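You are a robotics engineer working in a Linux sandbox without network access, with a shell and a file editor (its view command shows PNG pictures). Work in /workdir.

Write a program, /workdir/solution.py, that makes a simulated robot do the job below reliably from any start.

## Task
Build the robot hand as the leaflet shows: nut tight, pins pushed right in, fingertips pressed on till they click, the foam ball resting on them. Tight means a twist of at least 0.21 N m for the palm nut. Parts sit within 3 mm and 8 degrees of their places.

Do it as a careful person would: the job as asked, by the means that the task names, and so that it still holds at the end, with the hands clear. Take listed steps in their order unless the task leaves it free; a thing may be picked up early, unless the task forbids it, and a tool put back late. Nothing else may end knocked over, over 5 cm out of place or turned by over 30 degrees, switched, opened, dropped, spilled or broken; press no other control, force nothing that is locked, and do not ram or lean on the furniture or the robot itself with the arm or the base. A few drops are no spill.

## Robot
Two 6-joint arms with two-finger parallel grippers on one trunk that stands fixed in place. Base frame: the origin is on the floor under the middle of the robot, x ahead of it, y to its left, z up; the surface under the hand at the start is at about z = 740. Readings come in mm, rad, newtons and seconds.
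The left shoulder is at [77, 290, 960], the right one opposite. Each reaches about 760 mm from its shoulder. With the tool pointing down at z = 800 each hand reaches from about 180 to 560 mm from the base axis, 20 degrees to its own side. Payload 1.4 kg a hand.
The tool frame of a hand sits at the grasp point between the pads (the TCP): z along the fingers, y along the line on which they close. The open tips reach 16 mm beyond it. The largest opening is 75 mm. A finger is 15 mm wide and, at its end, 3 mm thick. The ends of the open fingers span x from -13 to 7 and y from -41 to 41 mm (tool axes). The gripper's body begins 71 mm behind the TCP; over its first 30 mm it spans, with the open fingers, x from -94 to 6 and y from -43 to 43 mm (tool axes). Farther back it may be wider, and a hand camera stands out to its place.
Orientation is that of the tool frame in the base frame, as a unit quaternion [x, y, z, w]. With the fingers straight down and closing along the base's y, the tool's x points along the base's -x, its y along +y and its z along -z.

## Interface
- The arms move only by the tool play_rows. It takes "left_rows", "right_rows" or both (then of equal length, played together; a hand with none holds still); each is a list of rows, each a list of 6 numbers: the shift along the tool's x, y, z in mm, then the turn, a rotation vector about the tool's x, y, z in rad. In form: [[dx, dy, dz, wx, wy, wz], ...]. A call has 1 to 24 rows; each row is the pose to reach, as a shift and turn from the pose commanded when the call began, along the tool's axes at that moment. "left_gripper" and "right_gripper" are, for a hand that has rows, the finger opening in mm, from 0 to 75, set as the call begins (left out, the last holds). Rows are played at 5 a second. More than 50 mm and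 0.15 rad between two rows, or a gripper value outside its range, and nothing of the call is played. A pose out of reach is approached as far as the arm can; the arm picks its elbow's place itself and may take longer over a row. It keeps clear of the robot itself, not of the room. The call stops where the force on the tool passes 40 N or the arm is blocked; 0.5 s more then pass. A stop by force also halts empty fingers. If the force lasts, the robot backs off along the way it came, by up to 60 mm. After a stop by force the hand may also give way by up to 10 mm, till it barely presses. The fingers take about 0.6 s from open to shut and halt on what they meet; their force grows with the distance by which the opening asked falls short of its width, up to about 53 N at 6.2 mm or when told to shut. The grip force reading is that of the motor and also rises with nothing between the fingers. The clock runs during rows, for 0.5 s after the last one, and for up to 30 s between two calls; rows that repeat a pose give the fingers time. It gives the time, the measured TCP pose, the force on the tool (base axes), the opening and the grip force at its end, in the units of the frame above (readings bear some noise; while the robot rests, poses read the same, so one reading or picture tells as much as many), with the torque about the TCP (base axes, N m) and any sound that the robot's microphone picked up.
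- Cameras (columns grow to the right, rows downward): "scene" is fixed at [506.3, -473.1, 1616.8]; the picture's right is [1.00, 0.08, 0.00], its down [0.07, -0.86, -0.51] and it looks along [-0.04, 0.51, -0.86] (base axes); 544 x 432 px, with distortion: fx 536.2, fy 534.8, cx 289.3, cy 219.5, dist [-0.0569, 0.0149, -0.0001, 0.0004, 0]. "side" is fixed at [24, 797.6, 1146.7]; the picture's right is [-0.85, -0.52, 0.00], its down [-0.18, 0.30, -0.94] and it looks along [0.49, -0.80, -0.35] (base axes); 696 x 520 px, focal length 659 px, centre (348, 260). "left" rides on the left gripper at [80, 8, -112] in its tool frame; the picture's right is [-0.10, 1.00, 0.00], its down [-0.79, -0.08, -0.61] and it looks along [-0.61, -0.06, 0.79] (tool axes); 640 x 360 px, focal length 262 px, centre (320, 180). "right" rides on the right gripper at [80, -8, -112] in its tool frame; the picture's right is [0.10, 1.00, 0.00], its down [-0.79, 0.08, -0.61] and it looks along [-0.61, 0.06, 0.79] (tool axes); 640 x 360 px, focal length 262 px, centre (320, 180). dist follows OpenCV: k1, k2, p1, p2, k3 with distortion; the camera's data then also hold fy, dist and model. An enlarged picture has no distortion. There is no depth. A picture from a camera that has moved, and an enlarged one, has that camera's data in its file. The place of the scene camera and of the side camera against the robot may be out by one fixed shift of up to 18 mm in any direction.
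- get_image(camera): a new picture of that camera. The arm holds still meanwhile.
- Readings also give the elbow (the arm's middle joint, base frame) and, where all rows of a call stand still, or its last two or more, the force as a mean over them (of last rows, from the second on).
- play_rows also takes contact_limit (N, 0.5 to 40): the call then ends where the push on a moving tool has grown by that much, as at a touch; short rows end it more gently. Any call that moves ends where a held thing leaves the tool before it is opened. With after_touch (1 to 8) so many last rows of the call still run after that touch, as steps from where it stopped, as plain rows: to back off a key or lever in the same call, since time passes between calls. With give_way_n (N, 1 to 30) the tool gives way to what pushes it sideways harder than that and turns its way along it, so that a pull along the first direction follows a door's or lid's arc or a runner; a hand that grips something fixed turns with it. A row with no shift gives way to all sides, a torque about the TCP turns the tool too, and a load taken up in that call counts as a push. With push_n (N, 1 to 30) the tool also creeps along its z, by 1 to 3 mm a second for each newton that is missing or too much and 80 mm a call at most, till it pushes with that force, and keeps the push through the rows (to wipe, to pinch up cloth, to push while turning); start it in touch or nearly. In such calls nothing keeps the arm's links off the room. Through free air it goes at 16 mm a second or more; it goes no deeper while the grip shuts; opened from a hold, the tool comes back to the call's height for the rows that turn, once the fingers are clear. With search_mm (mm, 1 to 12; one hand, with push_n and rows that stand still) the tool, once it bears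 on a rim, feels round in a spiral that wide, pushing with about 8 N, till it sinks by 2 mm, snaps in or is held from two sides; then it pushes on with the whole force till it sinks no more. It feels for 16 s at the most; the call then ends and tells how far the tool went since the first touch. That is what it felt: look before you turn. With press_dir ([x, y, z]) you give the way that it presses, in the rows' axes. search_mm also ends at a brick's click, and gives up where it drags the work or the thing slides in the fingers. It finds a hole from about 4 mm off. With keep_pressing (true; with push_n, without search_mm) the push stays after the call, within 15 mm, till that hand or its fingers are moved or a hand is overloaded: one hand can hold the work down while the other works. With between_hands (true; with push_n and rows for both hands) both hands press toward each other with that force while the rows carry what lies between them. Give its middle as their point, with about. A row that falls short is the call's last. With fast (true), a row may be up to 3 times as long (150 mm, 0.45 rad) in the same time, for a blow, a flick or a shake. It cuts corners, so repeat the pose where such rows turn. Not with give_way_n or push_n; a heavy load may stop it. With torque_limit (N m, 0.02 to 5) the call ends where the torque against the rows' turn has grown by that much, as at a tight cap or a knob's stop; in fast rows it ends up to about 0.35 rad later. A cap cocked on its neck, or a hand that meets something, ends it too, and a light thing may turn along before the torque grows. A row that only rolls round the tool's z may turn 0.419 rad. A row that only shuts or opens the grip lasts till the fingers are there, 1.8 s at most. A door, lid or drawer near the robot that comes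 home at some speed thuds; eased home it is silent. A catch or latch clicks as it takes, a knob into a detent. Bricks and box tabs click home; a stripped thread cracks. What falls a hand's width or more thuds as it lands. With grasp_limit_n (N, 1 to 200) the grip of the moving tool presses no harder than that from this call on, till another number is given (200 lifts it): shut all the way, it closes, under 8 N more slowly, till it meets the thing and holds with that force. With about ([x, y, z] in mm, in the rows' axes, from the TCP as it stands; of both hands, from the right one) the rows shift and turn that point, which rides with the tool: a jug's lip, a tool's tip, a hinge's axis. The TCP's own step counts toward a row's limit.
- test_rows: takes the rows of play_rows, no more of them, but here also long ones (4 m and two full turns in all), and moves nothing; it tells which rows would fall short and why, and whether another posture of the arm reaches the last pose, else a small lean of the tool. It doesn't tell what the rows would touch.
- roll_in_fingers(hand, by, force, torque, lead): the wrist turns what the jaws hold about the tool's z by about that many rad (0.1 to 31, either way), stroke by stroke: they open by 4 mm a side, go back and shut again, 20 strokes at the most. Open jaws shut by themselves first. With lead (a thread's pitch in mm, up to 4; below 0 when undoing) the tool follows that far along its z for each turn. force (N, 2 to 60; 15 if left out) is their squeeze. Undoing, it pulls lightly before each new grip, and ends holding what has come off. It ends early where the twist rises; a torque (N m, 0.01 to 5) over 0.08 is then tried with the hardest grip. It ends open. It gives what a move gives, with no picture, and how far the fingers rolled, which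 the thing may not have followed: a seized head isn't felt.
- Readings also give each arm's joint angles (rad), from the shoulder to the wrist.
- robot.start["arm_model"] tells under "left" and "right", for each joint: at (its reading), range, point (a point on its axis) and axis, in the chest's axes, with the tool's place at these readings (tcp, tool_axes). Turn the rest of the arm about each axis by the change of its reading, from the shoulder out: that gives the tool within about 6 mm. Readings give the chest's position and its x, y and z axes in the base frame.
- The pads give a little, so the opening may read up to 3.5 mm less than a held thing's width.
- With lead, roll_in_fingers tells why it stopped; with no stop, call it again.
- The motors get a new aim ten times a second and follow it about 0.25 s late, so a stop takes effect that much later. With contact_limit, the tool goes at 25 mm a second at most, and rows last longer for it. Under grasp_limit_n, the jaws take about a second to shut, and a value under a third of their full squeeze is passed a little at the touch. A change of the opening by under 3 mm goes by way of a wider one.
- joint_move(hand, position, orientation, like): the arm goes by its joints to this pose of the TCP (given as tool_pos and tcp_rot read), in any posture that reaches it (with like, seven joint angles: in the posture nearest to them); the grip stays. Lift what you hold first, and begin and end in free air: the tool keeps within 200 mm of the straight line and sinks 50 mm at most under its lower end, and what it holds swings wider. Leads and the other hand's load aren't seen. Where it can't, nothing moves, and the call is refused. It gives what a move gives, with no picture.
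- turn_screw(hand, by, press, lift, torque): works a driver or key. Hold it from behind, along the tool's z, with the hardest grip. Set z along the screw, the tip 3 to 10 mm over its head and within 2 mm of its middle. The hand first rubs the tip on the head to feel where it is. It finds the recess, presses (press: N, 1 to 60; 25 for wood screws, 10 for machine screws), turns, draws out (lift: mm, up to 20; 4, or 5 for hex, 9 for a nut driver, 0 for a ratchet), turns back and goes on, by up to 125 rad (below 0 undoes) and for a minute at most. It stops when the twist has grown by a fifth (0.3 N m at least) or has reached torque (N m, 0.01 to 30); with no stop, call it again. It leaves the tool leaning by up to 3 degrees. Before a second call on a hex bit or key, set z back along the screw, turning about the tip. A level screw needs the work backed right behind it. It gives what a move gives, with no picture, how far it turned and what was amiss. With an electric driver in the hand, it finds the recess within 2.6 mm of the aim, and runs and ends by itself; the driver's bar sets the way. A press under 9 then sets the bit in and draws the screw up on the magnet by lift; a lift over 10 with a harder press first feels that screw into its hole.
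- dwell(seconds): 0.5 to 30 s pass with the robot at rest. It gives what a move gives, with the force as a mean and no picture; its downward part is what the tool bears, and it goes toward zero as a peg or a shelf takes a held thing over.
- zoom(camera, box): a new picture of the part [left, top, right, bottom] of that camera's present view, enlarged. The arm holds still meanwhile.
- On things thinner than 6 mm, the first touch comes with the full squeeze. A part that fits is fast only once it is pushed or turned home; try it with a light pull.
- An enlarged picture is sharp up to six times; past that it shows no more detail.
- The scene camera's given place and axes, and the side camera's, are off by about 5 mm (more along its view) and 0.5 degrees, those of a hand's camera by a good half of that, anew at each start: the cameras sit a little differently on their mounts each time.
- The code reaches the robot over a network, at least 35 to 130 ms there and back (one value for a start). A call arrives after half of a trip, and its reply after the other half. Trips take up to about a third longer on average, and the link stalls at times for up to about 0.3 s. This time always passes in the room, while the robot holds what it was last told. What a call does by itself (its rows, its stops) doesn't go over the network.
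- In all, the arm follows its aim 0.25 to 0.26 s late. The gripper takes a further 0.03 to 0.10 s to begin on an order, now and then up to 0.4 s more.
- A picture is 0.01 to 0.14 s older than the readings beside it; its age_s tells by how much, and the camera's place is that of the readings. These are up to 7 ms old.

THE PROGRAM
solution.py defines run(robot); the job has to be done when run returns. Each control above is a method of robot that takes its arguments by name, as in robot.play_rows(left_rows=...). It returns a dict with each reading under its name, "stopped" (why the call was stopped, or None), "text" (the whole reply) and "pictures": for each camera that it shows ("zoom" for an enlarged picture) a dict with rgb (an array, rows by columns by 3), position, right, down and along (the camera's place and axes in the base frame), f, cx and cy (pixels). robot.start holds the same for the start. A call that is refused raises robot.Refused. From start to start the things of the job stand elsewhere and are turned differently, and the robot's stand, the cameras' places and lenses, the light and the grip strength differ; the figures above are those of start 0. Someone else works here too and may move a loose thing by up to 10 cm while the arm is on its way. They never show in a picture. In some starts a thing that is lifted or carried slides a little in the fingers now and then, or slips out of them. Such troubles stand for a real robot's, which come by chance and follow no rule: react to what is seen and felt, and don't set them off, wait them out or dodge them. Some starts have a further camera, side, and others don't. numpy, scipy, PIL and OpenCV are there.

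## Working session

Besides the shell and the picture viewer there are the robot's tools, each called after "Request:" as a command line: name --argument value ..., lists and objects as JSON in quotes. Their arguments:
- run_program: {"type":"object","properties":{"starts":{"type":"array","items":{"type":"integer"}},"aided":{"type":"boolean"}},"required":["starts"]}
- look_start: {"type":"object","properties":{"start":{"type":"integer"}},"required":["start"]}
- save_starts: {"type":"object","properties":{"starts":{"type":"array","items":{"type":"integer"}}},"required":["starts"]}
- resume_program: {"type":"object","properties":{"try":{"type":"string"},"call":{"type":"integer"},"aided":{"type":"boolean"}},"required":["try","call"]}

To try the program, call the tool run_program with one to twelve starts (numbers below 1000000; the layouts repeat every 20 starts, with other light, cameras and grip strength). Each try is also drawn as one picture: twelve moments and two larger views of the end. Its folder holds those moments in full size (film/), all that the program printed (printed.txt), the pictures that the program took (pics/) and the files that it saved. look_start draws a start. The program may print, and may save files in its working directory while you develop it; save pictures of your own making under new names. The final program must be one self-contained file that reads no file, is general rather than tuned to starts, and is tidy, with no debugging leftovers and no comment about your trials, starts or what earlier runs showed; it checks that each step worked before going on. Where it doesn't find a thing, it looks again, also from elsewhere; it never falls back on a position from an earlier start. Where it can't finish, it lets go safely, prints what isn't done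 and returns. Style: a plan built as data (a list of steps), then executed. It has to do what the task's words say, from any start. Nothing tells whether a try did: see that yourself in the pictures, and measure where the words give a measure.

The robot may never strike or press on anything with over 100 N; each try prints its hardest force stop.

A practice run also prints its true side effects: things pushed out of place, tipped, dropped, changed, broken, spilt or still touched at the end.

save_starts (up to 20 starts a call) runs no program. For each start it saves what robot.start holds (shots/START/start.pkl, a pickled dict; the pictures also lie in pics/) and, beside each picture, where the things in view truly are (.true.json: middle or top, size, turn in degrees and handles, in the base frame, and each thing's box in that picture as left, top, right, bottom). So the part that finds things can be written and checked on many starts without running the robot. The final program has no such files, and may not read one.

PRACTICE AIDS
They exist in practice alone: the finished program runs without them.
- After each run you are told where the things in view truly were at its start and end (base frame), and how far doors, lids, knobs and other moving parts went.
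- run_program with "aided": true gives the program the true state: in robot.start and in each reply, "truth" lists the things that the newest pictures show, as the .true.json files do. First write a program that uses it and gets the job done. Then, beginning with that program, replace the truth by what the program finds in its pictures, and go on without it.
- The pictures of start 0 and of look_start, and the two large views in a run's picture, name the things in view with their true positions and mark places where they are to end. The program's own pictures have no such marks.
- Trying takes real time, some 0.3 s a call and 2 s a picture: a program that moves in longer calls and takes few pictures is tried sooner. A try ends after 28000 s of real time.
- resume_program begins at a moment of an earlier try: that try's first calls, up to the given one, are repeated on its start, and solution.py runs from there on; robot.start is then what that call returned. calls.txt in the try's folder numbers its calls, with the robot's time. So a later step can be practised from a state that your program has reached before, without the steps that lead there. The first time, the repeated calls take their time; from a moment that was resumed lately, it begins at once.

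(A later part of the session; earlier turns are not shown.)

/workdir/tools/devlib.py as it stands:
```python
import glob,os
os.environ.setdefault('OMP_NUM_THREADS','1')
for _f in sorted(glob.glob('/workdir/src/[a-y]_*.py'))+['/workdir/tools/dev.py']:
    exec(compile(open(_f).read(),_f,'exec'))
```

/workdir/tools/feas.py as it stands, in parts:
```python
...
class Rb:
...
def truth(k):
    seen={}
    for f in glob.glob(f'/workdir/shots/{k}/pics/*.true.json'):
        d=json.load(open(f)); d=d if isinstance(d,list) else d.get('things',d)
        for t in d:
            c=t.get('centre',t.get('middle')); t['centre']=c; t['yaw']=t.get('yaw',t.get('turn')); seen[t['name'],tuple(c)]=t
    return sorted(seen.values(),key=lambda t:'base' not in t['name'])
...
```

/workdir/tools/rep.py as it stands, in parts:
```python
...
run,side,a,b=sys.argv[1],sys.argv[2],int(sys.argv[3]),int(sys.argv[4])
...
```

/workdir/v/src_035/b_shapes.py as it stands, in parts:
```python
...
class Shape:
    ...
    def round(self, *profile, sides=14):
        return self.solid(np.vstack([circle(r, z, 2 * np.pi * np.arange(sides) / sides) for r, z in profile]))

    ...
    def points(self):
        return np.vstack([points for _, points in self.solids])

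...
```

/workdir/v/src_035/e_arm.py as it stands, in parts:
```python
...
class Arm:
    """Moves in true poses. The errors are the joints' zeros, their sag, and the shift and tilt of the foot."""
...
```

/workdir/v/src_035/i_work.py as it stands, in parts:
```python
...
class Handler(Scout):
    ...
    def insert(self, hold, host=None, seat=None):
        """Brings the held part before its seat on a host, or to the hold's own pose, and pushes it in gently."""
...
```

Request:
run_program --starts '[200,201,202,203,204,205,206,207,208,209]'

```text
start 200: the program ran to its end; ended at 1442 s after 960 calls; force stops 0; side effects: none; picture: runs/035_start200/film.png
truly, at the start (base frame, mm): wrist base middle [560.0, 70.0, 787.0], turned -113.0 degrees; palm plate middle [326.0, 248.0, 755.0], turned 83.0 degrees; finger motor middle [504.0, 244.0, 764.0], turned 129.0 degrees; robot finger middle [526.0, -141.0, 795.0], turned 10.0 degrees; knuckle pin middle [338.0, 3.0, 748.0], turned -55.0 degrees; finger motor middle [309.0, 103.0, 764.0], turned -2.0 degrees; robot finger middle [536.0, -200.0, 795.0], turned 10.0 degrees; knuckle pin middle [290.0, -61.0, 748.0], turned -111.0 degrees; finger motor middle [538.0, 376.0, 764.0], turned -88.0 degrees; robot finger middle [546.0, -259.0, 795.0], turned 10.0 degrees; knuckle pin middle [314.0, -139.0, 748.0], turned -114.0 degrees; small foam ball middle [291.0, -276.0, 765.0], turned -91.0 degrees; fingertip middle [536.0, -41.0, 750.0], turned 130.0 degrees; fingertip middle [442.0, -119.0, 750.0], turned 89.0 degrees; fingertip middle [328.0, -187.0, 750.0], turned -76.0 degrees; palm nut middle [418.0, 434.0, 747.0], turned 75.0 degrees
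truly, at the end (base frame, mm): wrist base middle [343.0, -2.0, 787.0], turned -134.0 degrees; palm plate middle [332.0, -4.0, 827.0], turned 105.0 degrees; finger motor middle [359.0, -18.0, 794.0], turned 97.0 degrees; robot finger middle [353.0, 39.0, 867.0], turned 75.0 degrees; knuckle pin middle [365.0, 47.0, 833.0], turned 76.0 degrees; finger motor middle [349.0, 20.0, 794.0], turned -73.0 degrees; robot finger middle [373.0, -31.0, 867.0], turned -45.0 degrees; knuckle pin middle [373.0, -45.0, 832.0], turned -47.0 degrees; finger motor middle [320.0, -8.0, 794.0], turned 154.0 degrees; robot finger middle [301.0, -13.0, 867.0], turned -165.0 degrees; knuckle pin middle [289.0, -6.0, 832.0], turned -164.0 degrees; small foam ball middle [342.0, -2.0, 945.0], turned 60.0 degrees; fingertip middle [346.0, 15.0, 915.0], turned 171.0 degrees; fingertip middle [355.0, -14.0, 915.0], turned 81.0 degrees; fingertip middle [326.0, -7.0, 915.0], turned -39.0 degrees; palm nut middle [343.0, -2.0, 827.0], turned -34.0 degrees
The hand is built.

start 201: the program ran to its end; ended at 1604 s after 1092 calls; force stops 0; side effects: none; picture: runs/035_start201/film.png
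truly, at the start (base frame, mm): wrist base middle [464.0, 92.0, 787.0], turned 76.0 degrees; palm plate middle [667.0, 316.0, 755.0], turned 132.0 degrees; finger motor middle [597.0, -92.0, 764.0], turned -58.0 degrees; robot finger middle [521.0, -202.0, 795.0], turned -32.0 degrees; knuckle pin middle [395.0, -14.0, 748.0], turned -158.0 degrees; finger motor middle [585.0, -6.0, 764.0], turned 117.0 degrees; robot finger middle [489.0, -253.0, 795.0], turned -32.0 degrees; knuckle pin middle [346.0, -34.0, 748.0], turned -135.0 degrees; finger motor middle [797.0, 188.0, 764.0], turned -94.0 degrees; robot finger middle [457.0, -304.0, 795.0], turned -32.0 degrees; knuckle pin middle [359.0, -106.0, 748.0], turned -120.0 degrees; small foam ball middle [370.0, -342.0, 765.0], turned -50.0 degrees; fingertip middle [661.0, -91.0, 750.0], turned 11.0 degrees; fingertip middle [534.0, -58.0, 750.0], turned -104.0 degrees; fingertip middle [422.0, -183.0, 750.0], turned -85.0 degrees; palm nut middle [597.0, 188.0, 747.0], turned 158.0 degrees
truly, at the end (base frame, mm): wrist base middle [366.0, -40.0, 787.0], turned 76.0 degrees; palm plate middle [355.0, -37.0, 827.0], turned 76.0 degrees; finger motor middle [372.0, -62.0, 794.0], turned 15.0 degrees; robot finger middle [395.0, -9.0, 867.0], turned 46.0 degrees; knuckle pin middle [409.0, -8.0, 833.0], turned 46.0 degrees; finger motor middle [343.0, -34.0, 794.0], turned 97.0 degrees; robot finger middle [377.0, -80.0, 867.0], turned -74.0 degrees; knuckle pin middle [371.0, -94.0, 832.0], turned -73.0 degrees; finger motor middle [382.0, -23.0, 794.0], turned 27.0 degrees; robot finger middle [324.0, -29.0, 867.0], turned 166.0 degrees; knuckle pin middle [317.0, -17.0, 832.0], turned 164.0 degrees;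 small foam ball middle [365.0, -40.0, 946.0], turned 12.0 degrees; fingertip middle [377.0, -27.0, 916.0], turned 9.0 degrees; fingertip middle [370.0, -56.0, 915.0], turned -76.0 degrees; fingertip middle [348.0, -36.0, 915.0], turned -72.0 degrees; palm nut middle [366.0, -40.0, 827.0], turned 58.0 degrees
stand the wrist base within reach: the motor had to be dragged within reach
stand the wrist base within reach: the motor had to be dragged within reach
The hand is built.

start 202: the program ran to its end; ended at 1548 s after 1026 calls; force stops 0; side effects: none; picture: runs/035_start202/film.png
truly, at the start (base frame, mm): wrist base middle [423.0, 139.0, 787.0], turned -9.0 degrees; palm plate middle [344.0, 365.0, 755.0], turned 69.0 degrees; finger motor middle [512.0, -29.0, 764.0], turned -57.0 degrees; robot finger middle [589.0, -156.0, 795.0], turned -5.0 degrees; knuckle pin middle [389.0, -74.0, 748.0], turned -91.0 degrees; finger motor middle [637.0, 0.0, 764.0], turned -120.0 degrees; robot finger middle [584.0, -216.0, 795.0], turned -5.0 degrees; knuckle pin middle [401.0, -125.0, 748.0], turned -80.0 degrees; finger motor middle [564.0, 465.0, 764.0], turned 179.0 degrees; robot finger middle [579.0, -276.0, 795.0], turned -5.0 degrees; knuckle pin middle [323.0, -137.0, 748.0], turned -90.0 degrees; small foam ball middle [476.0, -296.0, 766.0], turned -99.0 degrees; fingertip middle [526.0, 88.0, 750.0], turned 65.0 degrees; fingertip middle [361.0, -4.0, 750.0], turned -97.0 degrees; fingertip middle [522.0, -179.0, 750.0], turned -120.0 degrees; palm nut middle [548.0, 335.0, 747.0], turned -57.0 degrees
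truly, at the end (base frame, mm): wrist base middle [363.0, 47.0, 787.0], turned -1.0 degrees; palm plate middle [363.0, 57.0, 827.0], turned 0.0 degrees; finger motor middle [363.0, 69.0, 794.0], turned -86.0 degrees; robot finger middle [363.0, 89.0, 867.0], turned 90.0 degrees; knuckle pin middle [311.0, 29.0, 832.0], turned -148.0 degrees; finger motor middle [382.0, 35.0, 794.0], turned -144.0 degrees; robot finger middle [399.0, 25.0, 867.0], turned -30.0 degrees; knuckle pin middle [404.0, 11.0, 833.0], turned -30.0 degrees; finger motor middle [343.0, 35.0, 794.0], turned -169.0 degrees; robot finger middle [325.0, 26.0, 867.0], turned -150.0 degrees; knuckle pin middle [372.0, 99.0, 832.0], turned 94.0 degrees; small foam ball middle [362.0, 47.0, 946.0], turned -54.0 degrees; fingertip middle [347.0, 38.0, 915.0], turned 76.0 degrees; fingertip middle [362.0, 64.0, 915.0], turned -61.0 degrees; fingertip middle [377.0, 38.0, 915.0], turned -102.0 degrees; palm nut middle [363.0, 47.0, 827.0], turned 164.0 degrees
put the first motor on the wrist base: the left arm stopped in row 1 (left hand): the held thing left the tool; the commanded pose is now the measured one
put the palm plate on the wrist base: the left arm stopped in row 12 (left hand): the held thing left the tool; the commanded pose is now the measured one
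The hand is built.

start 203: the program ran to its end; ended at 1551 s after 1065 calls; force stops 0; side effects: none; picture: runs/035_start203/film.png
truly, at the start (base frame, mm): wrist base middle [521.0, 89.0, 787.0], turned -135.0 degrees; palm plate middle [330.0, 108.0, 755.0], turned -100.0 degrees; finger motor middle [466.0, -68.0, 764.0], turned -5.0 degrees; robot finger middle [606.0, -104.0, 795.0], turned -14.0 degrees; knuckle pin middle [362.0, -85.0, 748.0], turned -93.0 degrees; finger motor middle [576.0, 218.0, 764.0], turned 110.0 degrees; robot finger middle [592.0, -163.0, 795.0], turned -14.0 degrees; knuckle pin middle [285.0, -134.0, 748.0], turned -107.0 degrees; finger motor middle [573.0, 313.0, 764.0], turned -135.0 degrees; robot finger middle [578.0, -221.0, 795.0], turned -14.0 degrees; knuckle pin middle [314.0, -214.0, 748.0], turned -92.0 degrees; small foam ball middle [476.0, -273.0, 765.0], turned -4.0 degrees; fingertip middle [421.0, -68.0, 750.0], turned -68.0 degrees; fingertip middle [407.0, 5.0, 750.0], turned -103.0 degrees; fingertip middle [513.0, -93.0, 750.0], turned -78.0 degrees; palm nut middle [471.0, 352.0, 747.0], turned 123.0 degrees
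truly, at the end (base frame, mm): wrist base middle [365.0, 31.0, 787.0], turned -147.0 degrees; palm plate middle [371.0, 21.0, 827.0], turned -146.0 degrees; finger motor middle [375.0, 51.0, 794.0], turned 56.0 degrees; robot finger middle [389.0, -5.0, 867.0], turned -56.0 degrees; knuckle pin middle [384.0, -22.0, 832.0], turned -55.0 degrees; finger motor middle [378.0, 12.0, 794.0], turned 50.0 degrees; robot finger middle [385.0, 68.0, 867.0], turned 64.0 degrees; knuckle pin middle [397.0, 73.0, 832.0], turned 69.0 degrees; finger motor middle [342.0, 29.0, 794.0], turned -135.0 degrees; robot finger middle [323.0, 27.0, 867.0], turned -176.0 degrees; knuckle pin middle [312.0, 37.0, 833.0], turned -178.0 degrees; small foam ball middle [366.0, 30.0, 946.0], turned 47.0 degrees; fingertip middle [375.0, 16.0, 915.0], turned -109.0 degrees; fingertip middle [348.0, 29.0, 915.0], turned -99.0 degrees; fingertip middle [374.0, 46.0, 916.0], turned -73.0 degrees; palm nut middle [365.0, 31.0, 827.0], turned 42.0 degrees
stand the wrist base within reach: the palm plate is not where it was
put the third pin on the palm plate: the hand that is being built is not where it was
The hand is built.

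start 204: the program ran to its end; ended at 1409 s after 958 calls; force stops 0; side effects: none; picture: runs/035_start204/film.png
truly, at the start (base frame, mm): wrist base middle [353.0, 124.0, 787.0], turned 102.0 degrees; palm plate middle [491.0, 371.0, 755.0], turned 117.0 degrees; finger motor middle [416.0, 241.0, 764.0], turned 164.0 degrees; robot finger middle [562.0, -21.0, 795.0], turned 11.0 degrees; knuckle pin middle [320.0, 9.0, 748.0], turned -76.0 degrees; finger motor middle [296.0, 371.0, 764.0], turned -60.0 degrees; robot finger middle [573.0, -80.0, 795.0], turned 11.0 degrees; knuckle pin middle [379.0, -36.0, 748.0], turned -89.0 degrees; finger motor middle [612.0, 396.0, 764.0], turned -89.0 degrees; robot finger middle [584.0, -138.0, 795.0], turned 11.0 degrees; knuckle pin middle [345.0, -98.0, 748.0], turned -94.0 degrees; small foam ball middle [479.0, -163.0, 765.0], turned 101.0 degrees; fingertip middle [475.0, 87.0, 750.0], turned 110.0 degrees; fingertip middle [456.0, -17.0, 750.0], turned -66.0 degrees; fingertip middle [492.0, -77.0, 750.0], turned 79.0 degrees; palm nut middle [507.0, 184.0, 747.0], turned 173.0 degrees
truly, at the end (base frame, mm): wrist base middle [370.0, 52.0, 787.0], turned 111.0 degrees; palm plate middle [359.0, 48.0, 827.0], turned 111.0 degrees; finger motor middle [348.0, 44.0, 794.0], turned 48.0 degrees; robot finger middle [375.0, 93.0, 867.0], turned 81.0 degrees; knuckle pin middle [316.0, 41.0, 832.0], turned -161.0 degrees; finger motor middle [387.0, 38.0, 794.0], turned -104.0 degrees; robot finger middle [402.0, 25.0, 867.0], turned -39.0 degrees; knuckle pin middle [387.0, 102.0, 833.0], turned 82.0 degrees; finger motor middle [373.0, 75.0, 794.0], turned 169.0 degrees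; robot finger middle [330.0, 36.0, 867.0], turned -159.0 degrees; knuckle pin middle [405.0, 11.0, 832.0], turned -40.0 degrees; small foam ball middle [369.0, 51.0, 946.0], turned 128.0 degrees; fingertip middle [372.0, 69.0, 915.0], turned 63.0 degrees; fingertip middle [383.0, 41.0, 915.0], turned 79.0 degrees; fingertip middle [353.0, 45.0, 915.0], turned 124.0 degrees; palm nut middle [370.0, 52.0, 827.0], turned 111.0 degrees
The hand is built.

start 205: the program ran to its end; ended at 227 s after 145 calls; force stops 0; side effects: none; picture: runs/035_start205/film.png
truly, at the start (base frame, mm): wrist base middle [571.0, -15.0, 787.0], turned -55.0 degrees; palm plate middle [376.0, 198.0, 755.0], turned 140.0 degrees; finger motor middle [648.0, 182.0, 764.0], turned 172.0 degrees; robot finger middle [544.0, -192.0, 795.0], turned 9.0 degrees; knuckle pin middle [368.0, 2.0, 748.0], turned -89.0 degrees; finger motor middle [594.0, 189.0, 764.0], turned -28.0 degrees; robot finger middle [553.0, -252.0, 795.0], turned 9.0 degrees; knuckle pin middle [350.0, -141.0, 748.0], turned -69.0 degrees; finger motor middle [668.0, 287.0, 764.0], turned -87.0 degrees; robot finger middle [562.0, -311.0, 795.0], turned 9.0 degrees; knuckle pin middle [436.0, -241.0, 748.0], turned -115.0 degrees; small foam ball middle [343.0, -316.0, 766.0], turned -123.0 degrees; fingertip middle [449.0, -54.0, 750.0], turned -179.0 degrees; fingertip middle [444.0, -108.0, 750.0], turned -64.0 degrees; fingertip middle [384.0, -208.0, 750.0], turned -90.0 degrees; palm nut middle [453.0, 447.0, 747.0], turned -150.0 degrees
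truly, at the end (base frame, mm): wrist base middle [660.0, -33.0, 787.0], turned -53.0 degrees; palm plate middle [376.0, 198.0, 755.0], turned 140.0 degrees; finger motor middle [648.0, 182.0, 764.0], turned 172.0 degrees; robot finger middle [544.0, -192.0, 795.0], turned 9.0 degrees; knuckle pin middle [454.0, 114.0, 748.0], turned -120.0 degrees; finger motor middle [594.0, 189.0, 764.0], turned -28.0 degrees; robot finger middle [553.0, -252.0, 795.0], turned 9.0 degrees; knuckle pin middle [350.0, -141.0, 748.0], turned -69.0 degrees; finger motor middle [668.0, 287.0, 764.0], turned -87.0 degrees; robot finger middle [562.0, -311.0, 795.0], turned 9.0 degrees; knuckle pin middle [436.0, -241.0, 748.0], turned -115.0 degrees; small foam ball middle [343.0, -316.0, 766.0], turned -123.0 degrees; fingertip middle [449.0, -54.0, 750.0], turned -179.0 degrees; fingertip middle [444.0, -108.0, 750.0], turned -64.0 degrees; fingertip middle [384.0, -208.0, 750.0], turned -90.0 degrees; palm nut middle [453.0, 447.0, 747.0], turned -150.0 degrees
take the arms' bearings: the left hand does not see the wrist base
stand the wrist base within reach: no hand gets at the wrist base
stand the wrist base within reach: no hand gets at the wrist base
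stand the wrist base within reach: no hand gets at the wrist base
stand the wrist base within reach: no hand gets at the wrist base
stand the wrist base within reach: no hand gets at the wrist base
stand the wrist base within reach: no hand gets at the wrist base
stand the wrist base within reach: no hand gets at the wrist base
Not done: stand the wrist base within reach; take the arms' bearings there; put the first motor on the wrist base; put the second motor on the wrist base; put the third motor on the wrist base; put the palm plate on the wrist base; put the palm nut on the palm plate; tighten the palm nut; number the sockets; put the first finger on the palm plate; put the second finger on the palm plate; put the third finger on the palm plate; put the first pin on the palm plate; push the first pin right in; put the second pin on the palm plate; push the second pin right in; put the third pin on the palm plate; push the third pin right in; put the first fingertip on the first finger; put the second fingertip on the second finger; put the third fingertip on the third finger; put the foam ball on the palm plate; take the hands away

start 206: the program ran to its end; ended at 1448 s after 962 calls; force stops 0; side effects: none; picture: runs/035_start206/film.png
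truly, at the start (base frame, mm): wrist base middle [476.0, 118.0, 787.0], turned 94.0 degrees; palm plate middle [450.0, 338.0, 755.0], turned -15.0 degrees; finger motor middle [615.0, 153.0, 764.0], turned -59.0 degrees; robot finger middle [606.0, 11.0, 795.0], turned 3.0 degrees; knuckle pin middle [369.0, -5.0, 748.0], turned -111.0 degrees; finger motor middle [528.0, 516.0, 764.0], turned 57.0 degrees; robot finger middle [608.0, -49.0, 795.0], turned 3.0 degrees; knuckle pin middle [361.0, -72.0, 748.0], turned -93.0 degrees; finger motor middle [291.0, 191.0, 764.0], turned -85.0 degrees; robot finger middle [611.0, -109.0, 795.0], turned 3.0 degrees; knuckle pin middle [295.0, -68.0, 748.0], turned -86.0 degrees; small foam ball middle [554.0, -219.0, 765.0], turned 58.0 degrees; fingertip middle [570.0, 96.0, 750.0], turned -70.0 degrees; fingertip middle [315.0, 15.0, 750.0], turned -90.0 degrees; fingertip middle [434.0, -41.0, 750.0], turned 160.0 degrees; palm nut middle [328.0, 406.0, 747.0], turned -103.0 degrees
truly, at the end (base frame, mm): wrist base middle [395.0, 147.0, 787.0], turned 93.0 degrees; palm plate middle [402.0, 138.0, 827.0], turned -147.0 degrees; finger motor middle [408.0, 128.0, 794.0], turned -81.0 degrees; robot finger middle [419.0, 112.0, 867.0], turned -57.0 degrees; knuckle pin middle [343.0, 155.0, 833.0], turned -176.0 degrees; finger motor middle [372.0, 146.0, 794.0], turned 34.0 degrees; robot finger middle [416.0, 185.0, 867.0], turned 63.0 degrees; knuckle pin middle [417.0, 97.0, 832.0], turned -56.0 degrees; finger motor middle [406.0, 168.0, 794.0], turned -10.0 degrees; robot finger middle [354.0, 145.0, 867.0], turned -177.0 degrees; knuckle pin middle [429.0, 189.0, 832.0], turned 61.0 degrees; small foam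 ball middle [395.0, 145.0, 946.0], turned 109.0 degrees; fingertip middle [404.0, 163.0, 915.0], turned -64.0 degrees; fingertip middle [379.0, 146.0, 915.0], turned -82.0 degrees; fingertip middle [406.0, 133.0, 915.0], turned -150.0 degrees; palm nut middle [395.0, 147.0, 827.0], turned 141.0 degrees
The hand is built.

start 207: the program ran to its end; ended at 1388 s after 940 calls; force stops 0; side effects: none; picture: runs/035_start207/film.png
truly, at the start (base frame, mm): wrist base middle [251.0, 153.0, 787.0], turned 84.0 degrees; palm plate middle [325.0, 383.0, 755.0], turned -143.0 degrees; finger motor middle [562.0, 311.0, 764.0], turned -113.0 degrees; robot finger middle [505.0, 103.0, 795.0], turned 1.0 degrees; knuckle pin middle [388.0, 126.0, 748.0], turned -94.0 degrees; finger motor middle [423.0, 243.0, 764.0], turned -172.0 degrees; robot finger middle [505.0, 43.0, 795.0], turned 1.0 degrees; knuckle pin middle [371.0, 28.0, 748.0], turned -66.0 degrees; finger motor middle [467.0, 369.0, 764.0], turned 19.0 degrees; robot finger middle [506.0, -17.0, 795.0], turned 1.0 degrees; knuckle pin middle [254.0, -80.0, 748.0], turned -112.0 degrees; small foam ball middle [440.0, -258.0, 765.0], turned 68.0 degrees; fingertip middle [282.0, 29.0, 750.0], turned -81.0 degrees; fingertip middle [426.0, 61.0, 750.0], turned -114.0 degrees; fingertip middle [461.0, -109.0, 750.0], turned -125.0 degrees; palm nut middle [307.0, 551.0, 747.0], turned -132.0 degrees
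truly, at the end (base frame, mm): wrist base middle [424.0, 238.0, 787.0], turned 103.0 degrees; palm plate middle [431.0, 231.0, 827.0], turned -137.0 degrees; finger motor middle [401.0, 233.0, 794.0], turned -95.0 degrees; robot finger middle [382.0, 229.0, 867.0], turned -167.0 degrees; knuckle pin middle [453.0, 193.0, 832.0], turned -46.0 degrees; finger motor middle [439.0, 221.0, 794.0], turned 164.0 degrees; robot finger middle [453.0, 207.0, 867.0], turned -47.0 degrees; knuckle pin middle [448.0, 286.0, 832.0], turned 74.0 degrees; finger motor middle [430.0, 260.0, 794.0], turned 65.0 degrees; robot finger middle [436.0, 279.0, 867.0], turned 73.0 degrees; knuckle pin middle [369.0, 236.0, 833.0], turned -165.0 degrees; small foam ball middle [424.0, 238.0, 946.0], turned 99.0 degrees; fingertip middle [429.0, 255.0, 915.0], turned 21.0 degrees; fingertip middle [407.0, 234.0, 915.0], turned -106.0 degrees; fingertip middle [436.0, 226.0, 915.0], turned -117.0 degrees; palm nut middle [424.0, 238.0, 827.0], turned 109.0 degrees
The hand is built.

start 208: the program ran to its end; ended at 1414 s after 997 calls; force stops 0; side effects: none; picture: runs/035_start208/film.png
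truly, at the start (base frame, mm): wrist base middle [455.0, 145.0, 787.0], turned -134.0 degrees; palm plate middle [274.0, 253.0, 755.0], turned -12.0 degrees; finger motor middle [407.0, 305.0, 764.0], turned 66.0 degrees; robot finger middle [503.0, -11.0, 795.0], turned -8.0 degrees; knuckle pin middle [222.0, 106.0, 748.0], turned -121.0 degrees; finger motor middle [391.0, 439.0, 764.0], turned 56.0 degrees; robot finger middle [495.0, -70.0, 795.0], turned -8.0 degrees; knuckle pin middle [355.0, 15.0, 748.0], turned -94.0 degrees; finger motor middle [240.0, 414.0, 764.0], turned 46.0 degrees; robot finger middle [487.0, -130.0, 795.0], turned -8.0 degrees; knuckle pin middle [302.0, -107.0, 748.0], turned -66.0 degrees; small foam ball middle [341.0, -203.0, 766.0], turned -93.0 degrees; fingertip middle [308.0, 79.0, 750.0], turned -171.0 degrees; fingertip middle [301.0, 27.0, 750.0], turned -105.0 degrees; fingertip middle [404.0, -141.0, 750.0], turned 10.0 degrees; palm nut middle [300.0, 366.0, 747.0], turned 29.0 degrees
truly, at the end (base frame, mm): wrist base middle [394.0, 157.0, 787.0], turned 165.0 degrees; palm plate middle [404.0, 160.0, 827.0], turned -76.0 degrees; finger motor middle [378.0, 174.0, 794.0], turned 18.0 degrees; robot finger middle [365.0, 188.0, 867.0], turned 134.0 degrees; knuckle pin middle [364.0, 202.0, 832.0], turned 133.0 degrees; finger motor middle [388.0, 135.0, 794.0], turned -52.0 degrees; robot finger middle [383.0, 116.0, 867.0], turned -106.0 degrees; knuckle pin middle [371.0, 108.0, 833.0], turned -101.0 degrees; finger motor middle [417.0, 163.0, 794.0], turned -18.0 degrees; robot finger middle [435.0, 167.0, 867.0], turned 14.0 degrees; knuckle pin middle [448.0, 161.0, 832.0], turned 15.0 degrees; small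 foam ball middle [394.0, 158.0, 946.0], turned -66.0 degrees; fingertip middle [389.0, 140.0, 916.0], turned 160.0 degrees; fingertip middle [382.0, 170.0, 916.0], turned -60.0 degrees; fingertip middle [411.0, 162.0, 915.0], turned 85.0 degrees; palm nut middle [394.0, 157.0, 827.0], turned -25.0 degrees
put the second finger on the palm plate: the left arm stopped in row 3 (left hand): the held thing left the tool; the commanded pose is now the measured one
put the second pin on the palm plate: the pin is not where it was
The hand is built.

start 209: the program ran to its end; ended at 1463 s after 977 calls; force stops 0; side effects: none; picture: runs/035_start209/film.png
truly, at the start (base frame, mm): wrist base middle [339.0, 145.0, 787.0], turned 147.0 degrees; palm plate middle [386.0, 508.0, 755.0], turned 149.0 degrees; finger motor middle [486.0, 97.0, 764.0], turned 39.0 degrees; robot finger middle [569.0, 37.0, 795.0], turned -1.0 degrees; knuckle pin middle [373.0, 28.0, 748.0], turned -101.0 degrees; finger motor middle [597.0, 144.0, 764.0], turned -131.0 degrees; robot finger middle [568.0, -23.0, 795.0], turned -1.0 degrees; knuckle pin middle [326.0, -21.0, 748.0], turned -121.0 degrees; finger motor middle [496.0, 297.0, 764.0], turned -61.0 degrees; robot finger middle [567.0, -83.0, 795.0], turned -1.0 degrees; knuckle pin middle [374.0, -108.0, 748.0], turned -101.0 degrees; small foam ball middle [422.0, -287.0, 765.0], turned -38.0 degrees; fingertip middle [508.0, 144.0, 750.0], turned -98.0 degrees; fingertip middle [441.0, -12.0, 750.0], turned -75.0 degrees; fingertip middle [489.0, -45.0, 750.0], turned -164.0 degrees; palm nut middle [521.0, 195.0, 747.0], turned 28.0 degrees
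truly, at the end (base frame, mm): wrist base middle [393.0, 168.0, 787.0], turned 96.0 degrees; palm plate middle [383.0, 166.0, 827.0], turned 96.0 degrees; finger motor middle [403.0, 189.0, 794.0], turned 82.0 degrees; robot finger middle [419.0, 133.0, 867.0], turned -54.0 degrees; knuckle pin middle [417.0, 118.0, 832.0], turned -52.0 degrees; finger motor middle [371.0, 166.0, 794.0], turned -112.0 degrees; robot finger middle [411.0, 206.0, 867.0], turned 66.0 degrees; knuckle pin middle [340.0, 171.0, 832.0], turned -176.0 degrees; finger motor middle [407.0, 149.0, 794.0], turned -101.0 degrees; robot finger middle [351.0, 162.0, 867.0], turned -174.0 degrees; knuckle pin middle [424.0, 212.0, 833.0], turned 67.0 degrees; small foam ball middle [393.0, 167.0, 946.0], turned -28.0 degrees; fingertip middle [401.0, 183.0, 915.0], turned -108.0 degrees; fingertip middle [376.0, 165.0, 915.0], turned -68.0 degrees; fingertip middle [405.0, 152.0, 916.0], turned -176.0 degrees; palm nut middle [393.0, 168.0, 827.0], turned -39.0 degrees
The hand is built.
```

View /workdir/runs/035_start205/film.png

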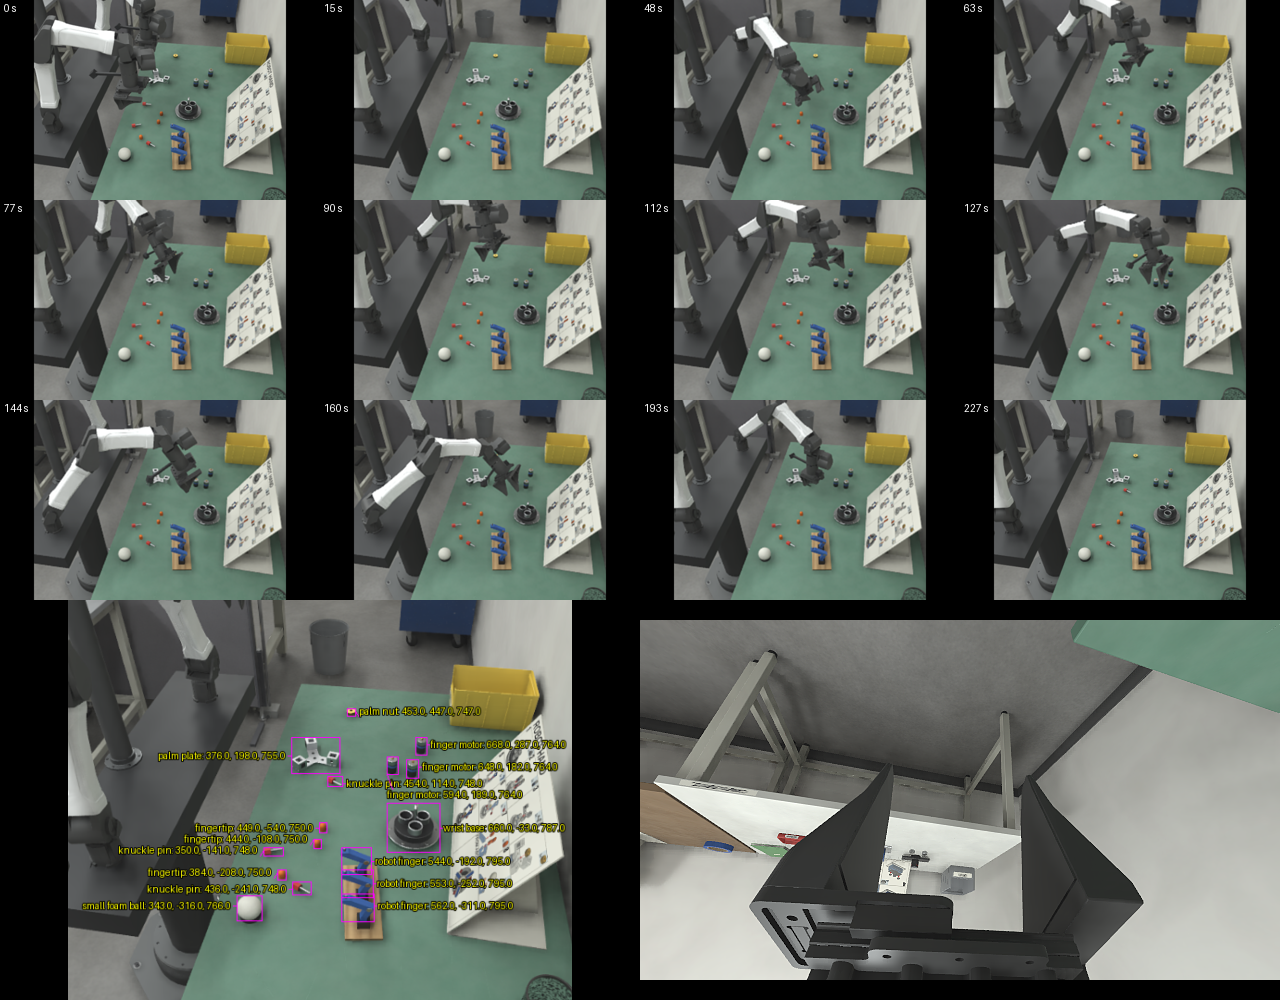

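```bash
cd /workdir; ls runs/035_start205 runs/035_start203 | head -30; tail -5 runs/035_start205/calls.txt | cut -c1-200; cat tools/feas.py | head -40; sed -n 30,70p tools/dry.py
```

```text
runs/035_start203:
calls.txt
film
film.png
pics
printed.txt
solution.py

runs/035_start205:
calls.txt
film
film.png
pics
printed.txt
solution.py
141 198.9 s play_rows
142 199.8 s play_rows
143 201.2 s play_rows
144 223.7 s play_rows
145 227.1 s play_rows
import sys; sys.path.insert(0,'/workdir/tools')
from devlib import *
class Rb:
    def __init__(s,k): s.start=pickle.load(open(f'/workdir/shots/{k}/start.pkl','rb'))
import json,glob
def truth(k):
    seen={}
    for f in glob.glob(f'/workdir/shots/{k}/pics/*.true.json'):
        d=json.load(open(f)); d=d if isinstance(d,list) else d.get('things',d)
        for t in d:
            c=t.get('centre',t.get('middle')); t['centre']=c; t['yaw']=t.get('yaw',t.get('turn')); seen[t['name'],tuple(c)]=t
    return sorted(seen.values(),key=lambda t:'base' not in t['name'])
def table(arms,kind,poses,out):
    return np.array([[np.where(np.minimum(a.slack(poses@g.tool),a.slack(poses@shift(z=out)@g.tool))>0.05,g.cost,np.inf) for g in kind.grasps] for a in arms]).reshape(-1,*poses.shape[:-2])
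    w.bench=bench or pickle.load(open(f'/workdir/v/bench_{k}.pkl','rb'))
    w.bench.area=np.ones(GRID.shape[:2],bool)
    devlib.LOGF[0]=sys.stdout if verbose else open(f'/workdir/v/dry_{k}.txt','w')
    w.ATTEMPTS=1
    t0=time.time(); sb=w.work()
    print(k,'left',len(w.todo),'calls',r.n,'looks',r.looks,'t',round(r.r['clock']),'cpu',round(time.time()-t0),flush=True)
    w.robot=None
    for a in w.arms: a.robot=None
    pickle.dump(w,open(f'/workdir/v/end_{k}.pkl','wb'))
    if sb: import traceback; print('   ',' < '.join(f.name for f in traceback.extract_tb(sb.__traceback__)[::-1]))
if __name__=='__main__':
    for k in sys.argv[1:]: dry(int(k),len(sys.argv)==2)
```

```bash
cd /workdir && grep -h "!!! setback" runs/0[23]*/dev.txt | grep -i "base\|overload\|heavy" | cut -c1-210 | sort | uniq -c | sort -rn | head -20; grep -l "overload\|too heavy" runs/*/*.txt | head; grep -h "pick wrist base" runs/0[23]*/dev.txt | awk '{print $4,$6,$13,$14,$15}' | sort -k2 -n | tail -22 | tr '\n' ';'
```

```text
     57 !!! setback the motor had to be dragged within reach drag < unblock < fetch < put_aside < set_base < work
     21 !!! setback no grasp takes the motor to its place fetch < put_aside < set_base < work
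      9 !!! setback simulated drop dropping < fly < travel < put_down < g < put_aside < set_base < work
      6 !!! setback the motor had to be drawn within reach draw_in < unblock < fetch < put_aside < set_base < work
      5 !!! setback the left hand does not see the wrist base calibrate < take_bearings < work
      4 !!! setback the pin is not where it was sight < reach_for < pick < g < fetch < put_aside < set_base < work
      2 !!! setback the right hand does not see the wrist base calibrate < take_bearings < work
      2 !!! setback the left arm stopped in row 19 (left hand): the arm was blocked; the commanded pose is now the measured one play < sweep < fly < travel < put_down < g < fetch < set_base < work
      1 !!! setback the wrist base is not where it was sight < reach_for < pick < g < fetch < set_base < work
      1 !!! setback the pin is not where it was sight < reach_for < pick < g < put_aside < set_base < work
      1 !!! setback the palm plate is not where it was sight < sight < reach_for < pick < g < fetch < put_aside < unblock < fetch < put_aside < set_base < work
      1 !!! setback the left arm stopped in row 8 (left hand): the held thing left the tool; the commanded pose is now the measured one play < sweep < fly < travel < put_down < g < set_base < work
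      1 !!! setback the left arm stopped in row 8 (left hand): the held thing left the tool; the commanded pose is now the measured one play < sweep < fly < travel < put_down < g < put_aside < set_base < work
      1 !!! setback the left arm stopped in row 17 (left hand): the arm was blocked; the commanded pose is now the measured one play < sweep < fly < travel < put_down < g < fetch < set_base < work
l 15 [513.9 84.6] ;l 15 [517. 82.] ;l 15 [520.1 82.3] ;l 22 [556.8 62.8] ;l 22 [556.8 62.8] ;l 22 [556.9 84.4] ;r 22 [513.4 -15.7] ;r 22 [518.2 -1.4] ;r 22 [518.2 -1.4] ;r 22 [518.7 -19.4] ;r 22 [518.7 -19.5] ;l 28 [347.6 146.9] ;l 28 [543.9 46. ];l 34 [492. 285.9] ;l 34 [492.1 285.5] ;l 34 [498.9 273.5] ;l 34 [580.1 575.4] ;r 34 [515.4 88.4] ;r 34 [568. -18.4] ;r 34 [568. -18.4] ;r 34 [570.1 -18.4] ;r 34 [570.5 -17.4] ;
```

```bash
cd /workdir && cat tools/devlib.py tools/dev.py | cut -c1-220 | head -120; cat tools/stub_drop.py
```

```text
import glob,os
os.environ.setdefault('OMP_NUM_THREADS','1')
for _f in sorted(glob.glob('/workdir/src/[a-y]_*.py'))+['/workdir/tools/dev.py']:
    exec(compile(open(_f).read(),_f,'exec'))
"""development helpers: exec'd after devlib in the same namespace"""
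import pickle,time,os
from PIL import Image
np.set_printoptions(suppress=True,linewidth=200,precision=1)
def truth_parts(truth):
    out=[]
    for t in truth:
        c=t['centre']; n=t['name']; y=t['yaw']*DEG
        if 'base' in n: out.append(Part(BASE,standing(*c[:2],y+90*DEG)))
        elif 'plate' in n: out.append(Part(PLATE,standing(*c[:2],y+90*DEG)@shift(-11.3)))
        elif 'motor' in n: out.append(Part(MOTOR,standing(*c[:2])))
        elif 'nut' in n: out.append(Part(NUT,standing(*c[:2])))
        elif 'robot finger' in n: out.append(Part(FINGER,standing(*c[:2],y,795.4)@turn(-EY*2*DEG)@shift(9.2,0,-47.5)))
        elif 'pin' in n: out.append(Part(PIN,standing(*c[:2],y+90*DEG)@shift(-6)@PIN.rests[0]))
        elif 'fingertip' in n: out.append(Part(TIP,standing(*c[:2])))
        elif 'ball' in n: out.append(Part(BALL,standing(*c[:2])))
    return out
def rd(T):
    r=to_row(T); r[3:]/=DEG; return r
def overlay(view,shape,T,screens,up=1.5):
    im=cv2.resize(view.rgb,None,fx=up,fy=up,interpolation=cv2.INTER_CUBIC)
    tr=Trace(view,shape,T,screens,most=700)
    if len(tr.points):
        tr.seek(4); m,t=tr.misses(T,max(1,0.3*view.scale(T[:3,3])))
        for p,tt in zip(tr.pixels,t): cv2.circle(im,tuple(np.round(((p+.5)*up-.5)*16).astype(int).tolist()),12,(0,255,0) if tt>.3 else (255,0,255),-1,cv2.LINE_AA,4)
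    return im
FITS=[0]; LOGF=[None]
def dlog(*a):
    if LOGF[0] is None: LOGF[0]=open('dev.txt','w',buffering=1)
    print(*a,file=LOGF[0])
_measure=Bench.measure
KEEP=[True]
def measure(self,arm,view,parts,prior,*a,**k):
    f=_measure(self,arm,view,parts,prior,*a,**k); FITS[0]+=1
    part=parts[0]; shape=joined(parts); pts=carry(f.T,shape.points()); c=pts.mean(0)
    scr=self.screens(view,c,np.linalg.norm(pts-c,axis=1).max(),*parts)+[Shape().add(jaws(arm.width),arm.T)]
    if KEEP[0]:
        os.makedirs('fit',exist_ok=True); im=overlay(view,shape,f.T,scr); cv2.putText(im,f'{FITS[0]} {f.score:.2f}',(5,25),0,.8,(255,255,0),2); Image.fromarray(im).save(f'fit/{FITS[0]:03d}.jpg',quality=85)
        pickle.dump(dict(call=arm.robot.n,f=view.f,centre=view.centre,C=view.T,tool=arm.T,width=arm.width,held=arm.held,parts=parts,all=self.parts,prior=prior,fit=f,args=(a,k)),open(f'fit/{FITS[0]:03d}.pkl','wb'))
    d=carry(f.T,part.kind.middle)-carry(prior.T,part.kind.middle)
    dlog(f'  fit {FITS[0]} c{arm.robot.n} t={arm.reply["clock"]:.0f} {arm.side[0]} {part.kind.name}{"*" if part is arm.held else ""}{"+%d"%(len(parts)-1) if len(parts)>1 else ""} s={f.score:.2f} n={f.length:.0f} d={d} r=
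    return f
Bench.measure=measure
import copyreg
KINDS_BY_NAME={k.name:k for k in (BASE,MOTOR,PLATE,NUT,FINGER,PIN,TIP,BALL)}
def _kind(n): return KINDS_BY_NAME[n]
copyreg.pickle(Kind,lambda k:(_kind,(k.name,)))
def _none(): return None
class Counting:
    def __init__(s,robot,n=0): s.r=robot; s.n=n; s.start=robot.start; s.Refused=robot.Refused; s.truth=None; s.pics=0; s.log=open('replies.txt','w',buffering=1); s.rec=open('replies.pkl','wb',buffering=0); pickle.dump(ro
    def __reduce__(s): return (_none,())
    def __getattr__(s,name):
        f=getattr(s.r,name)
        def call(**k):
            s.n+=1; r=f(**k); s.truth=r.get('truth',s.truth); s.pics+=bool(r.get('pictures'))
            extra={a:b for a,b in r.items() if not a.startswith(('left_','right_','chest')) and a not in('stopped','text','clock','pictures','truth','taken') and 'stop' not in a and 'joints allow' not in a and 'of its ow
            if extra or r.get('stopped'): dlog('   call',s.n,name,r.get('stopped'),extra)
            print(f'#{s.n} {name}',r['text'],file=s.log)
            pickle.dump((name,k,{**r,'pictures':{c:{**p,'rgb':cv2.imencode('.png',np.uint8(p['rgb']))[1]} for c,p in r.get('pictures',{}).items()}}),s.rec)
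            if r.get('clock',0)>LIMIT[0]: print('TIME LIMIT'); raise Enough
            return r
        return call
LIMIT=[2600]
def save(w,tag):
    pickle.dump((w,w.robot.n,w.robot.start),open(f'state_{w.robot.n}.pkl','wb')); dlog('=== saved',tag,w.robot.n)
def load(robot,path):
    w,n,start=pickle.load(open('/workdir/runs/'+path,'rb')); w.robot=Counting(robot,n); w.robot.start=start
    for a in w.arms: a.robot=w.robot
    for arm, other in permutations(w.arms):
        if not hasattr(arm,'neighbour'):
            links = other.chain.links(other.joints(folded(other, PARKED)))
            joints = [carry(links[j], other.chain.points[j]) for j in (1, 2, 3)]
            arm.neighbour = balls(np.linspace(joints[:2], joints[1:], 7).reshape(-1, 3), 56)
    if not hasattr(w.bench,'area'): w.bench.area=np.ones(GRID.shape[:2],bool)
    plan=w.plan=make_plan(); w.todo=plan[[s.text for s in plan].index(w.todo[0].text):]
    return w
def _logged(cls,name,text):
    f=getattr(cls,name)
    def g(self,*a,**k):
        r=f(self,*a,**k); dlog(' ',name,text(self,r,*a)); return r
    setattr(cls,name,g)
def _hold(h): return f'{h.arm.side[0]} lean {-np.arcsin((h.T@h.grasp.tool)[2,0])/DEG:.0f} open {h.opening:.0f} cost {h.cost:.2f}'
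_logged(Handler,'pick',lambda s,r,p,h:f'{p.kind.name} {_hold(h)} w={h.arm.width} at {h.T[:2,3]}')
_logged(Handler,'put_down',lambda s,r,h:f'{_hold(h)} at {h.T[:2,3]} yaw {heading(h.T[:3,0])/DEG:.0f}')
_logged(Handler,'insert',lambda s,r,h,*a:f'{_hold(h)} load={h.arm.load[:3]} F={h.arm.reply[h.arm.side+"_wrist_force"]}')
_logged(Handler,'press',lambda s,r,a,tool,out,aim,least:f'c{a.robot.n} aim {aim} {r} at {(a.T-tool)[:3,3]@out:.1f} side={np.cross(out,np.cross((a.T-tool)[:3,3],out))} push {np.linalg.norm(a.load):.1f} F={a.reply[a.side+"
_logged(Scout,'inspect',lambda s,r,a,p,h:f'{p.kind.name} {r:.2f}')
_route=route
def route(arm,goal,shape,cloud,*a):
    p=_route(arm,goal,shape,cloud,*a); rm=[room(arm,shape,arm.true(q),cloud) for q in p]
    if min(rm)<min(8,rm[0]-2,rm[-1]-2): dlog('   tight route',np.round(rm).astype(int).tolist())
    return p
class Enough(BaseException): pass
def dev_run(robot,state=None,until=None,first=None):
    import traceback
    w=load(robot,state) if state else Builder(Counting(robot),make_plan())
    t0=time.process_time()
    class Todo(list):
        def __reduce__(s): return (list,(list(s),))
        def __getitem__(s,i):
            r=list.__getitem__(s,i)
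            if isinstance(i,slice):
                w.todo=Todo(r); save(w,f'after {list.__getitem__(s,0).text} t={max(a.reply["clock"] for a in w.arms):.0f} cpu={time.process_time()-t0:.0f}')
                if until and until in list.__getitem__(s,0).text: raise Enough
                return w.todo
            return r
    w.todo=Todo(w.todo); rec=Builder.recover
    def recover(self,sb): dlog('!!! setback',sb,' < '.join(f.name for f in traceback.extract_tb(sb.__traceback__)[::-1])); return rec(self,sb)
    Builder.recover=recover
    try:
        if first: first(w)
        sb=w.work()
    except Enough: return
    if w.todo:
        print('FAILED at',w.todo[0].text)
        for action in (w.recover,w.withdraw):
import sys; sys.path.insert(0,'/workdir/tools')
from devlib import *
def run(robot):
    g=np.random.default_rng()
    kinds=[FINGER,PIN,TIP,BALL] if g.random()<.6 else [MOTOR,PLATE,NUT,PIN,TIP,BALL]
    LIMIT[0]=3000
    simulate_drops({k.name:(g.integers(k.count)+1,g.random()*.8) for k in kinds})
    dev_run(robot)
```

```bash
cd /workdir && grep -l "the arm was blocked" runs/0[23]*/dev.txt; for f in $(grep -l "the arm was blocked" runs/0[23]*/dev.txt); do echo == $f; grep -B3 -A6 "!!! setback.*blocked" $f | grep -v "  fit" | cut -c1-190; done; f=$(grep -l "the arm was blocked" runs/0[23]*/replies.txt | head -1); grep -A12 "the arm was blocked" $f | cut -c1-260 | head -30; sed -n 120,150p <(cat tools/devlib.py tools/dev.py) | cut -c1-200
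```

```text
runs/021_start0/dev.txt
runs/030_start72/dev.txt
== runs/021_start0/dev.txt
  insert r lean 22 open 36 cost 0.08 off=[18.  15.   2.1] load=[-0.   0.  -1.8] F=[0.3, 0.5, 8.0]
   call 933 play_rows stopped in row 2 (right hand): the arm was blocked; the commanded pose is now the measured one {}
!!! setback the right arm stopped in row 2 (right hand): the arm was blocked; the commanded pose is now the measured one play < follow < glide < click < mount < work
   call 935 play_rows None {'heard': 'thud'}
!!! setback the hand that is being built is not where it was locate < inspect < g < offset < mount < work
== runs/030_start72/dev.txt
  pick wrist base l lean 34 open 28 cost 0.18 w=7.6 at [498.9 273.5]
   call 77 play_rows stopped in row 19 (left hand): the arm was blocked; the commanded pose is now the measured one {}
!!! setback the left arm stopped in row 19 (left hand): the arm was blocked; the commanded pose is now the measured one play < sweep < fly < travel < put_down < g < fetch < set_base < work
  put_down l lean 34 open 28 cost 0.19 at [497. 282.] yaw -30
  pick wrist base l lean 34 open 28 cost 0.18 w=7.6 at [492.1 285.5]
   call 101 play_rows stopped in row 19 (left hand): the arm was blocked; the commanded pose is now the measured one {}
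!!! setback the left arm stopped in row 19 (left hand): the arm was blocked; the commanded pose is now the measured one play < sweep < fly < travel < put_down < g < fetch < set_base < work
  put_down l lean 34 open 28 cost 0.19 at [497. 282.] yaw -30
  pick wrist base l lean 34 open 28 cost 0.21 w=7.6 at [492.  285.9]
   call 126 play_rows stopped in row 17 (left hand): the arm was blocked; the commanded pose is now the measured one {}
!!! setback the left arm stopped in row 17 (left hand): the arm was blocked; the commanded pose is now the measured one play < sweep < fly < travel < put_down < g < fetch < set_base < work
  put_down l lean 34 open 28 cost 0.18 at [497. 282.] yaw -60
  pick wrist base l lean -0 open 28 cost 0.00 w=7.6 at [501.1 278.9]
stopped in row 2 (right hand): the arm was blocked; the commanded pose is now the measured one
#934 play_rows clock: 1450.5
left_tool_pos: [84.0, 552.0, 1047.2]
left_tcp_rot: [-0.62, 0.739, 0.181, 0.191]
left_wrist_force: [0.5, 1.1, 0.3]
left_mean force: [-0.03, -0.1, -0.27]
left_torque: [-0.03, 0.01, 0.0]
left_grip_width: 74.5
left_gripper_force: 0.1
left_joint angles: [-1.468, -0.361, 0.0, 1.892, 1.08, 1.564, -0.07]
left_elbow: [51.9, 227.0, 1206.9]
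right_tool_pos: [378.1, 27.6, 901.8]
right_tcp_rot: [-0.218, 0.938, 0.11, 0.247]
        for action in (w.recover,w.withdraw):
            with suppress(Setback,robot.Refused): action(sb)
    else: print('built')
def simulate_drops(plan):
    """plan: {kind name: (nth sweep with it in the jaws, share of the way)}"""
    sweep=Arm.sweep; count={}
    def dropping(self,path):
        if self.held:
            k=self.held.kind.name; count[k]=count.get(k,0)+1
            if k in plan and count[k]==plan[k][0]:
                cut=int(len(path)*plan[k][1]); dlog('### simulated drop',k,cut,len(path))
                if cut: sweep(self,path[:cut])
                dlog('### at',(self.T@self.grip.T)[:3,3])
                self.goal=self.true(path[cut:cut+3][-1]); self.play([q+self.strain(q,self.load) for q in path[cut:cut+3]],self.width+8); self.set_jaws(0)
                raise Setback(f'simulated drop')
        sweep(self,path)
    Arm.sweep=dropping
```

```bash
cd /workdir && python - <<'E' 2>&1 | cut -c1-200
import sys; sys.path.insert(0,'tools')
from feas import *
for k in range(20):
    r=Rb(k); arms=[Arm(r,s) for s in('left','right')]
    t=truth(k)
    d=lambda t:min(np.linalg.norm(np.array(t['centre'][:2])-a.chain.foot) for a in arms)
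    far=sorted(((round(d(x)),x['name'].split()[-1]) for x in t),reverse=True)[:4]
    print(k,arms[0].chain.foot,arms[0].chain.points[0][2].round(),'base',round(d(t[0])),far)
E
cat tools/rep.py
```

```text
0 [ 60. 300.] 919.0 base 550 [(550, 'base'), (542, 'fingertip'), (492, 'finger'), (488, 'finger')]
1 [ 59.9 300.1] 919.0 base 455 [(746, 'motor'), (636, 'fingertip'), (607, 'plate'), (602, 'motor')]
2 [ 59.9 300.1] 919.0 base 397 [(650, 'motor'), (548, 'finger'), (531, 'finger'), (530, 'motor')]
3 [ 60.  300.1] 919.0 base 507 [(580, 'finger'), (549, 'finger'), (524, 'finger'), (522, 'motor')]
4 [ 60. 300.] 919.0 base 342 [(574, 'finger'), (560, 'motor'), (558, 'finger'), (548, 'finger')]
5 [ 60.  300.1] 919.0 base 585 [(608, 'motor'), (600, 'motor'), (585, 'base'), (545, 'motor')]
6 [ 60.  299.9] 919.0 base 454 [(618, 'finger'), (603, 'finger'), (583, 'finger'), (574, 'motor')]
7 [ 60.1 300.1] 919.0 base 241 [(528, 'finger'), (514, 'finger'), (502, 'motor'), (487, 'finger')]
8 [ 59.9 300. ] 919.0 base 424 [(529, 'finger'), (492, 'finger'), (460, 'finger'), (424, 'base')]
9 [ 60. 300.] 919.0 base 318 [(579, 'finger'), (573, 'finger'), (558, 'motor'), (551, 'finger')]
10 [ 59.9 300. ] 919.0 base 508 [(549, 'finger'), (526, 'finger'), (508, 'finger'), (508, 'base')]
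11 [ 60.  299.9] 919.0 base 509 [(541, 'motor'), (524, 'finger'), (509, 'base'), (499, 'finger')]
12 [ 60.  299.9] 919.0 base 434 [(536, 'finger'), (518, 'finger'), (507, 'finger'), (454, 'nut')]
13 [ 60.1 300. ] 919.0 base 483 [(551, 'nut'), (509, 'finger'), (499, 'finger'), (496, 'finger')]
14 [ 59.8 300.1] 919.0 base 341 [(599, 'finger'), (577, 'finger'), (534, 'plate'), (531, 'finger')]
15 [ 60.1 300.1] 919.0 base 483 [(559, 'fingertip'), (543, 'motor'), (530, 'finger'), (528, 'fingertip')]
16 [ 60. 300.] 919.0 base 316 [(606, 'finger'), (571, 'finger'), (543, 'motor'), (540, 'finger')]
17 [ 60.1 300.1] 919.0 base 539 [(597, 'nut'), (586, 'motor'), (539, 'base'), (508, 'finger')]
18 [ 59.9 300. ] 919.0 base 361 [(603, 'fingertip'), (568, 'motor'), (563, 'finger'), (552, 'finger')]
19 [ 60. 300.] 919.0 base 312 [(510, 'finger'), (507, 'motor'), (492, 'motor'), (479, 'finger')]
import re,sys
run,side,a,b=sys.argv[1],sys.argv[2],int(sys.argv[3]),int(sys.argv[4])
for x in ('\n'+open(f'/workdir/runs/{run}/replies.txt').read()).split('\n#')[1:]:
    n=int(x.split()[0])
    if a<=n<=b:
        known=('left','right','chest','stops so','clock')
        print(n,x.split()[1],*[m for key in('clock',side+'_tool_pos',side+'_wrist_force',side+'_torque',side+'_grip_width') for m in re.findall(key+': (.*)',x)],*([l[:90] for l in x.split('\n')[1:] if l and not l.startswith(known)] if 'zoom' not in x[:12] else []))
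```

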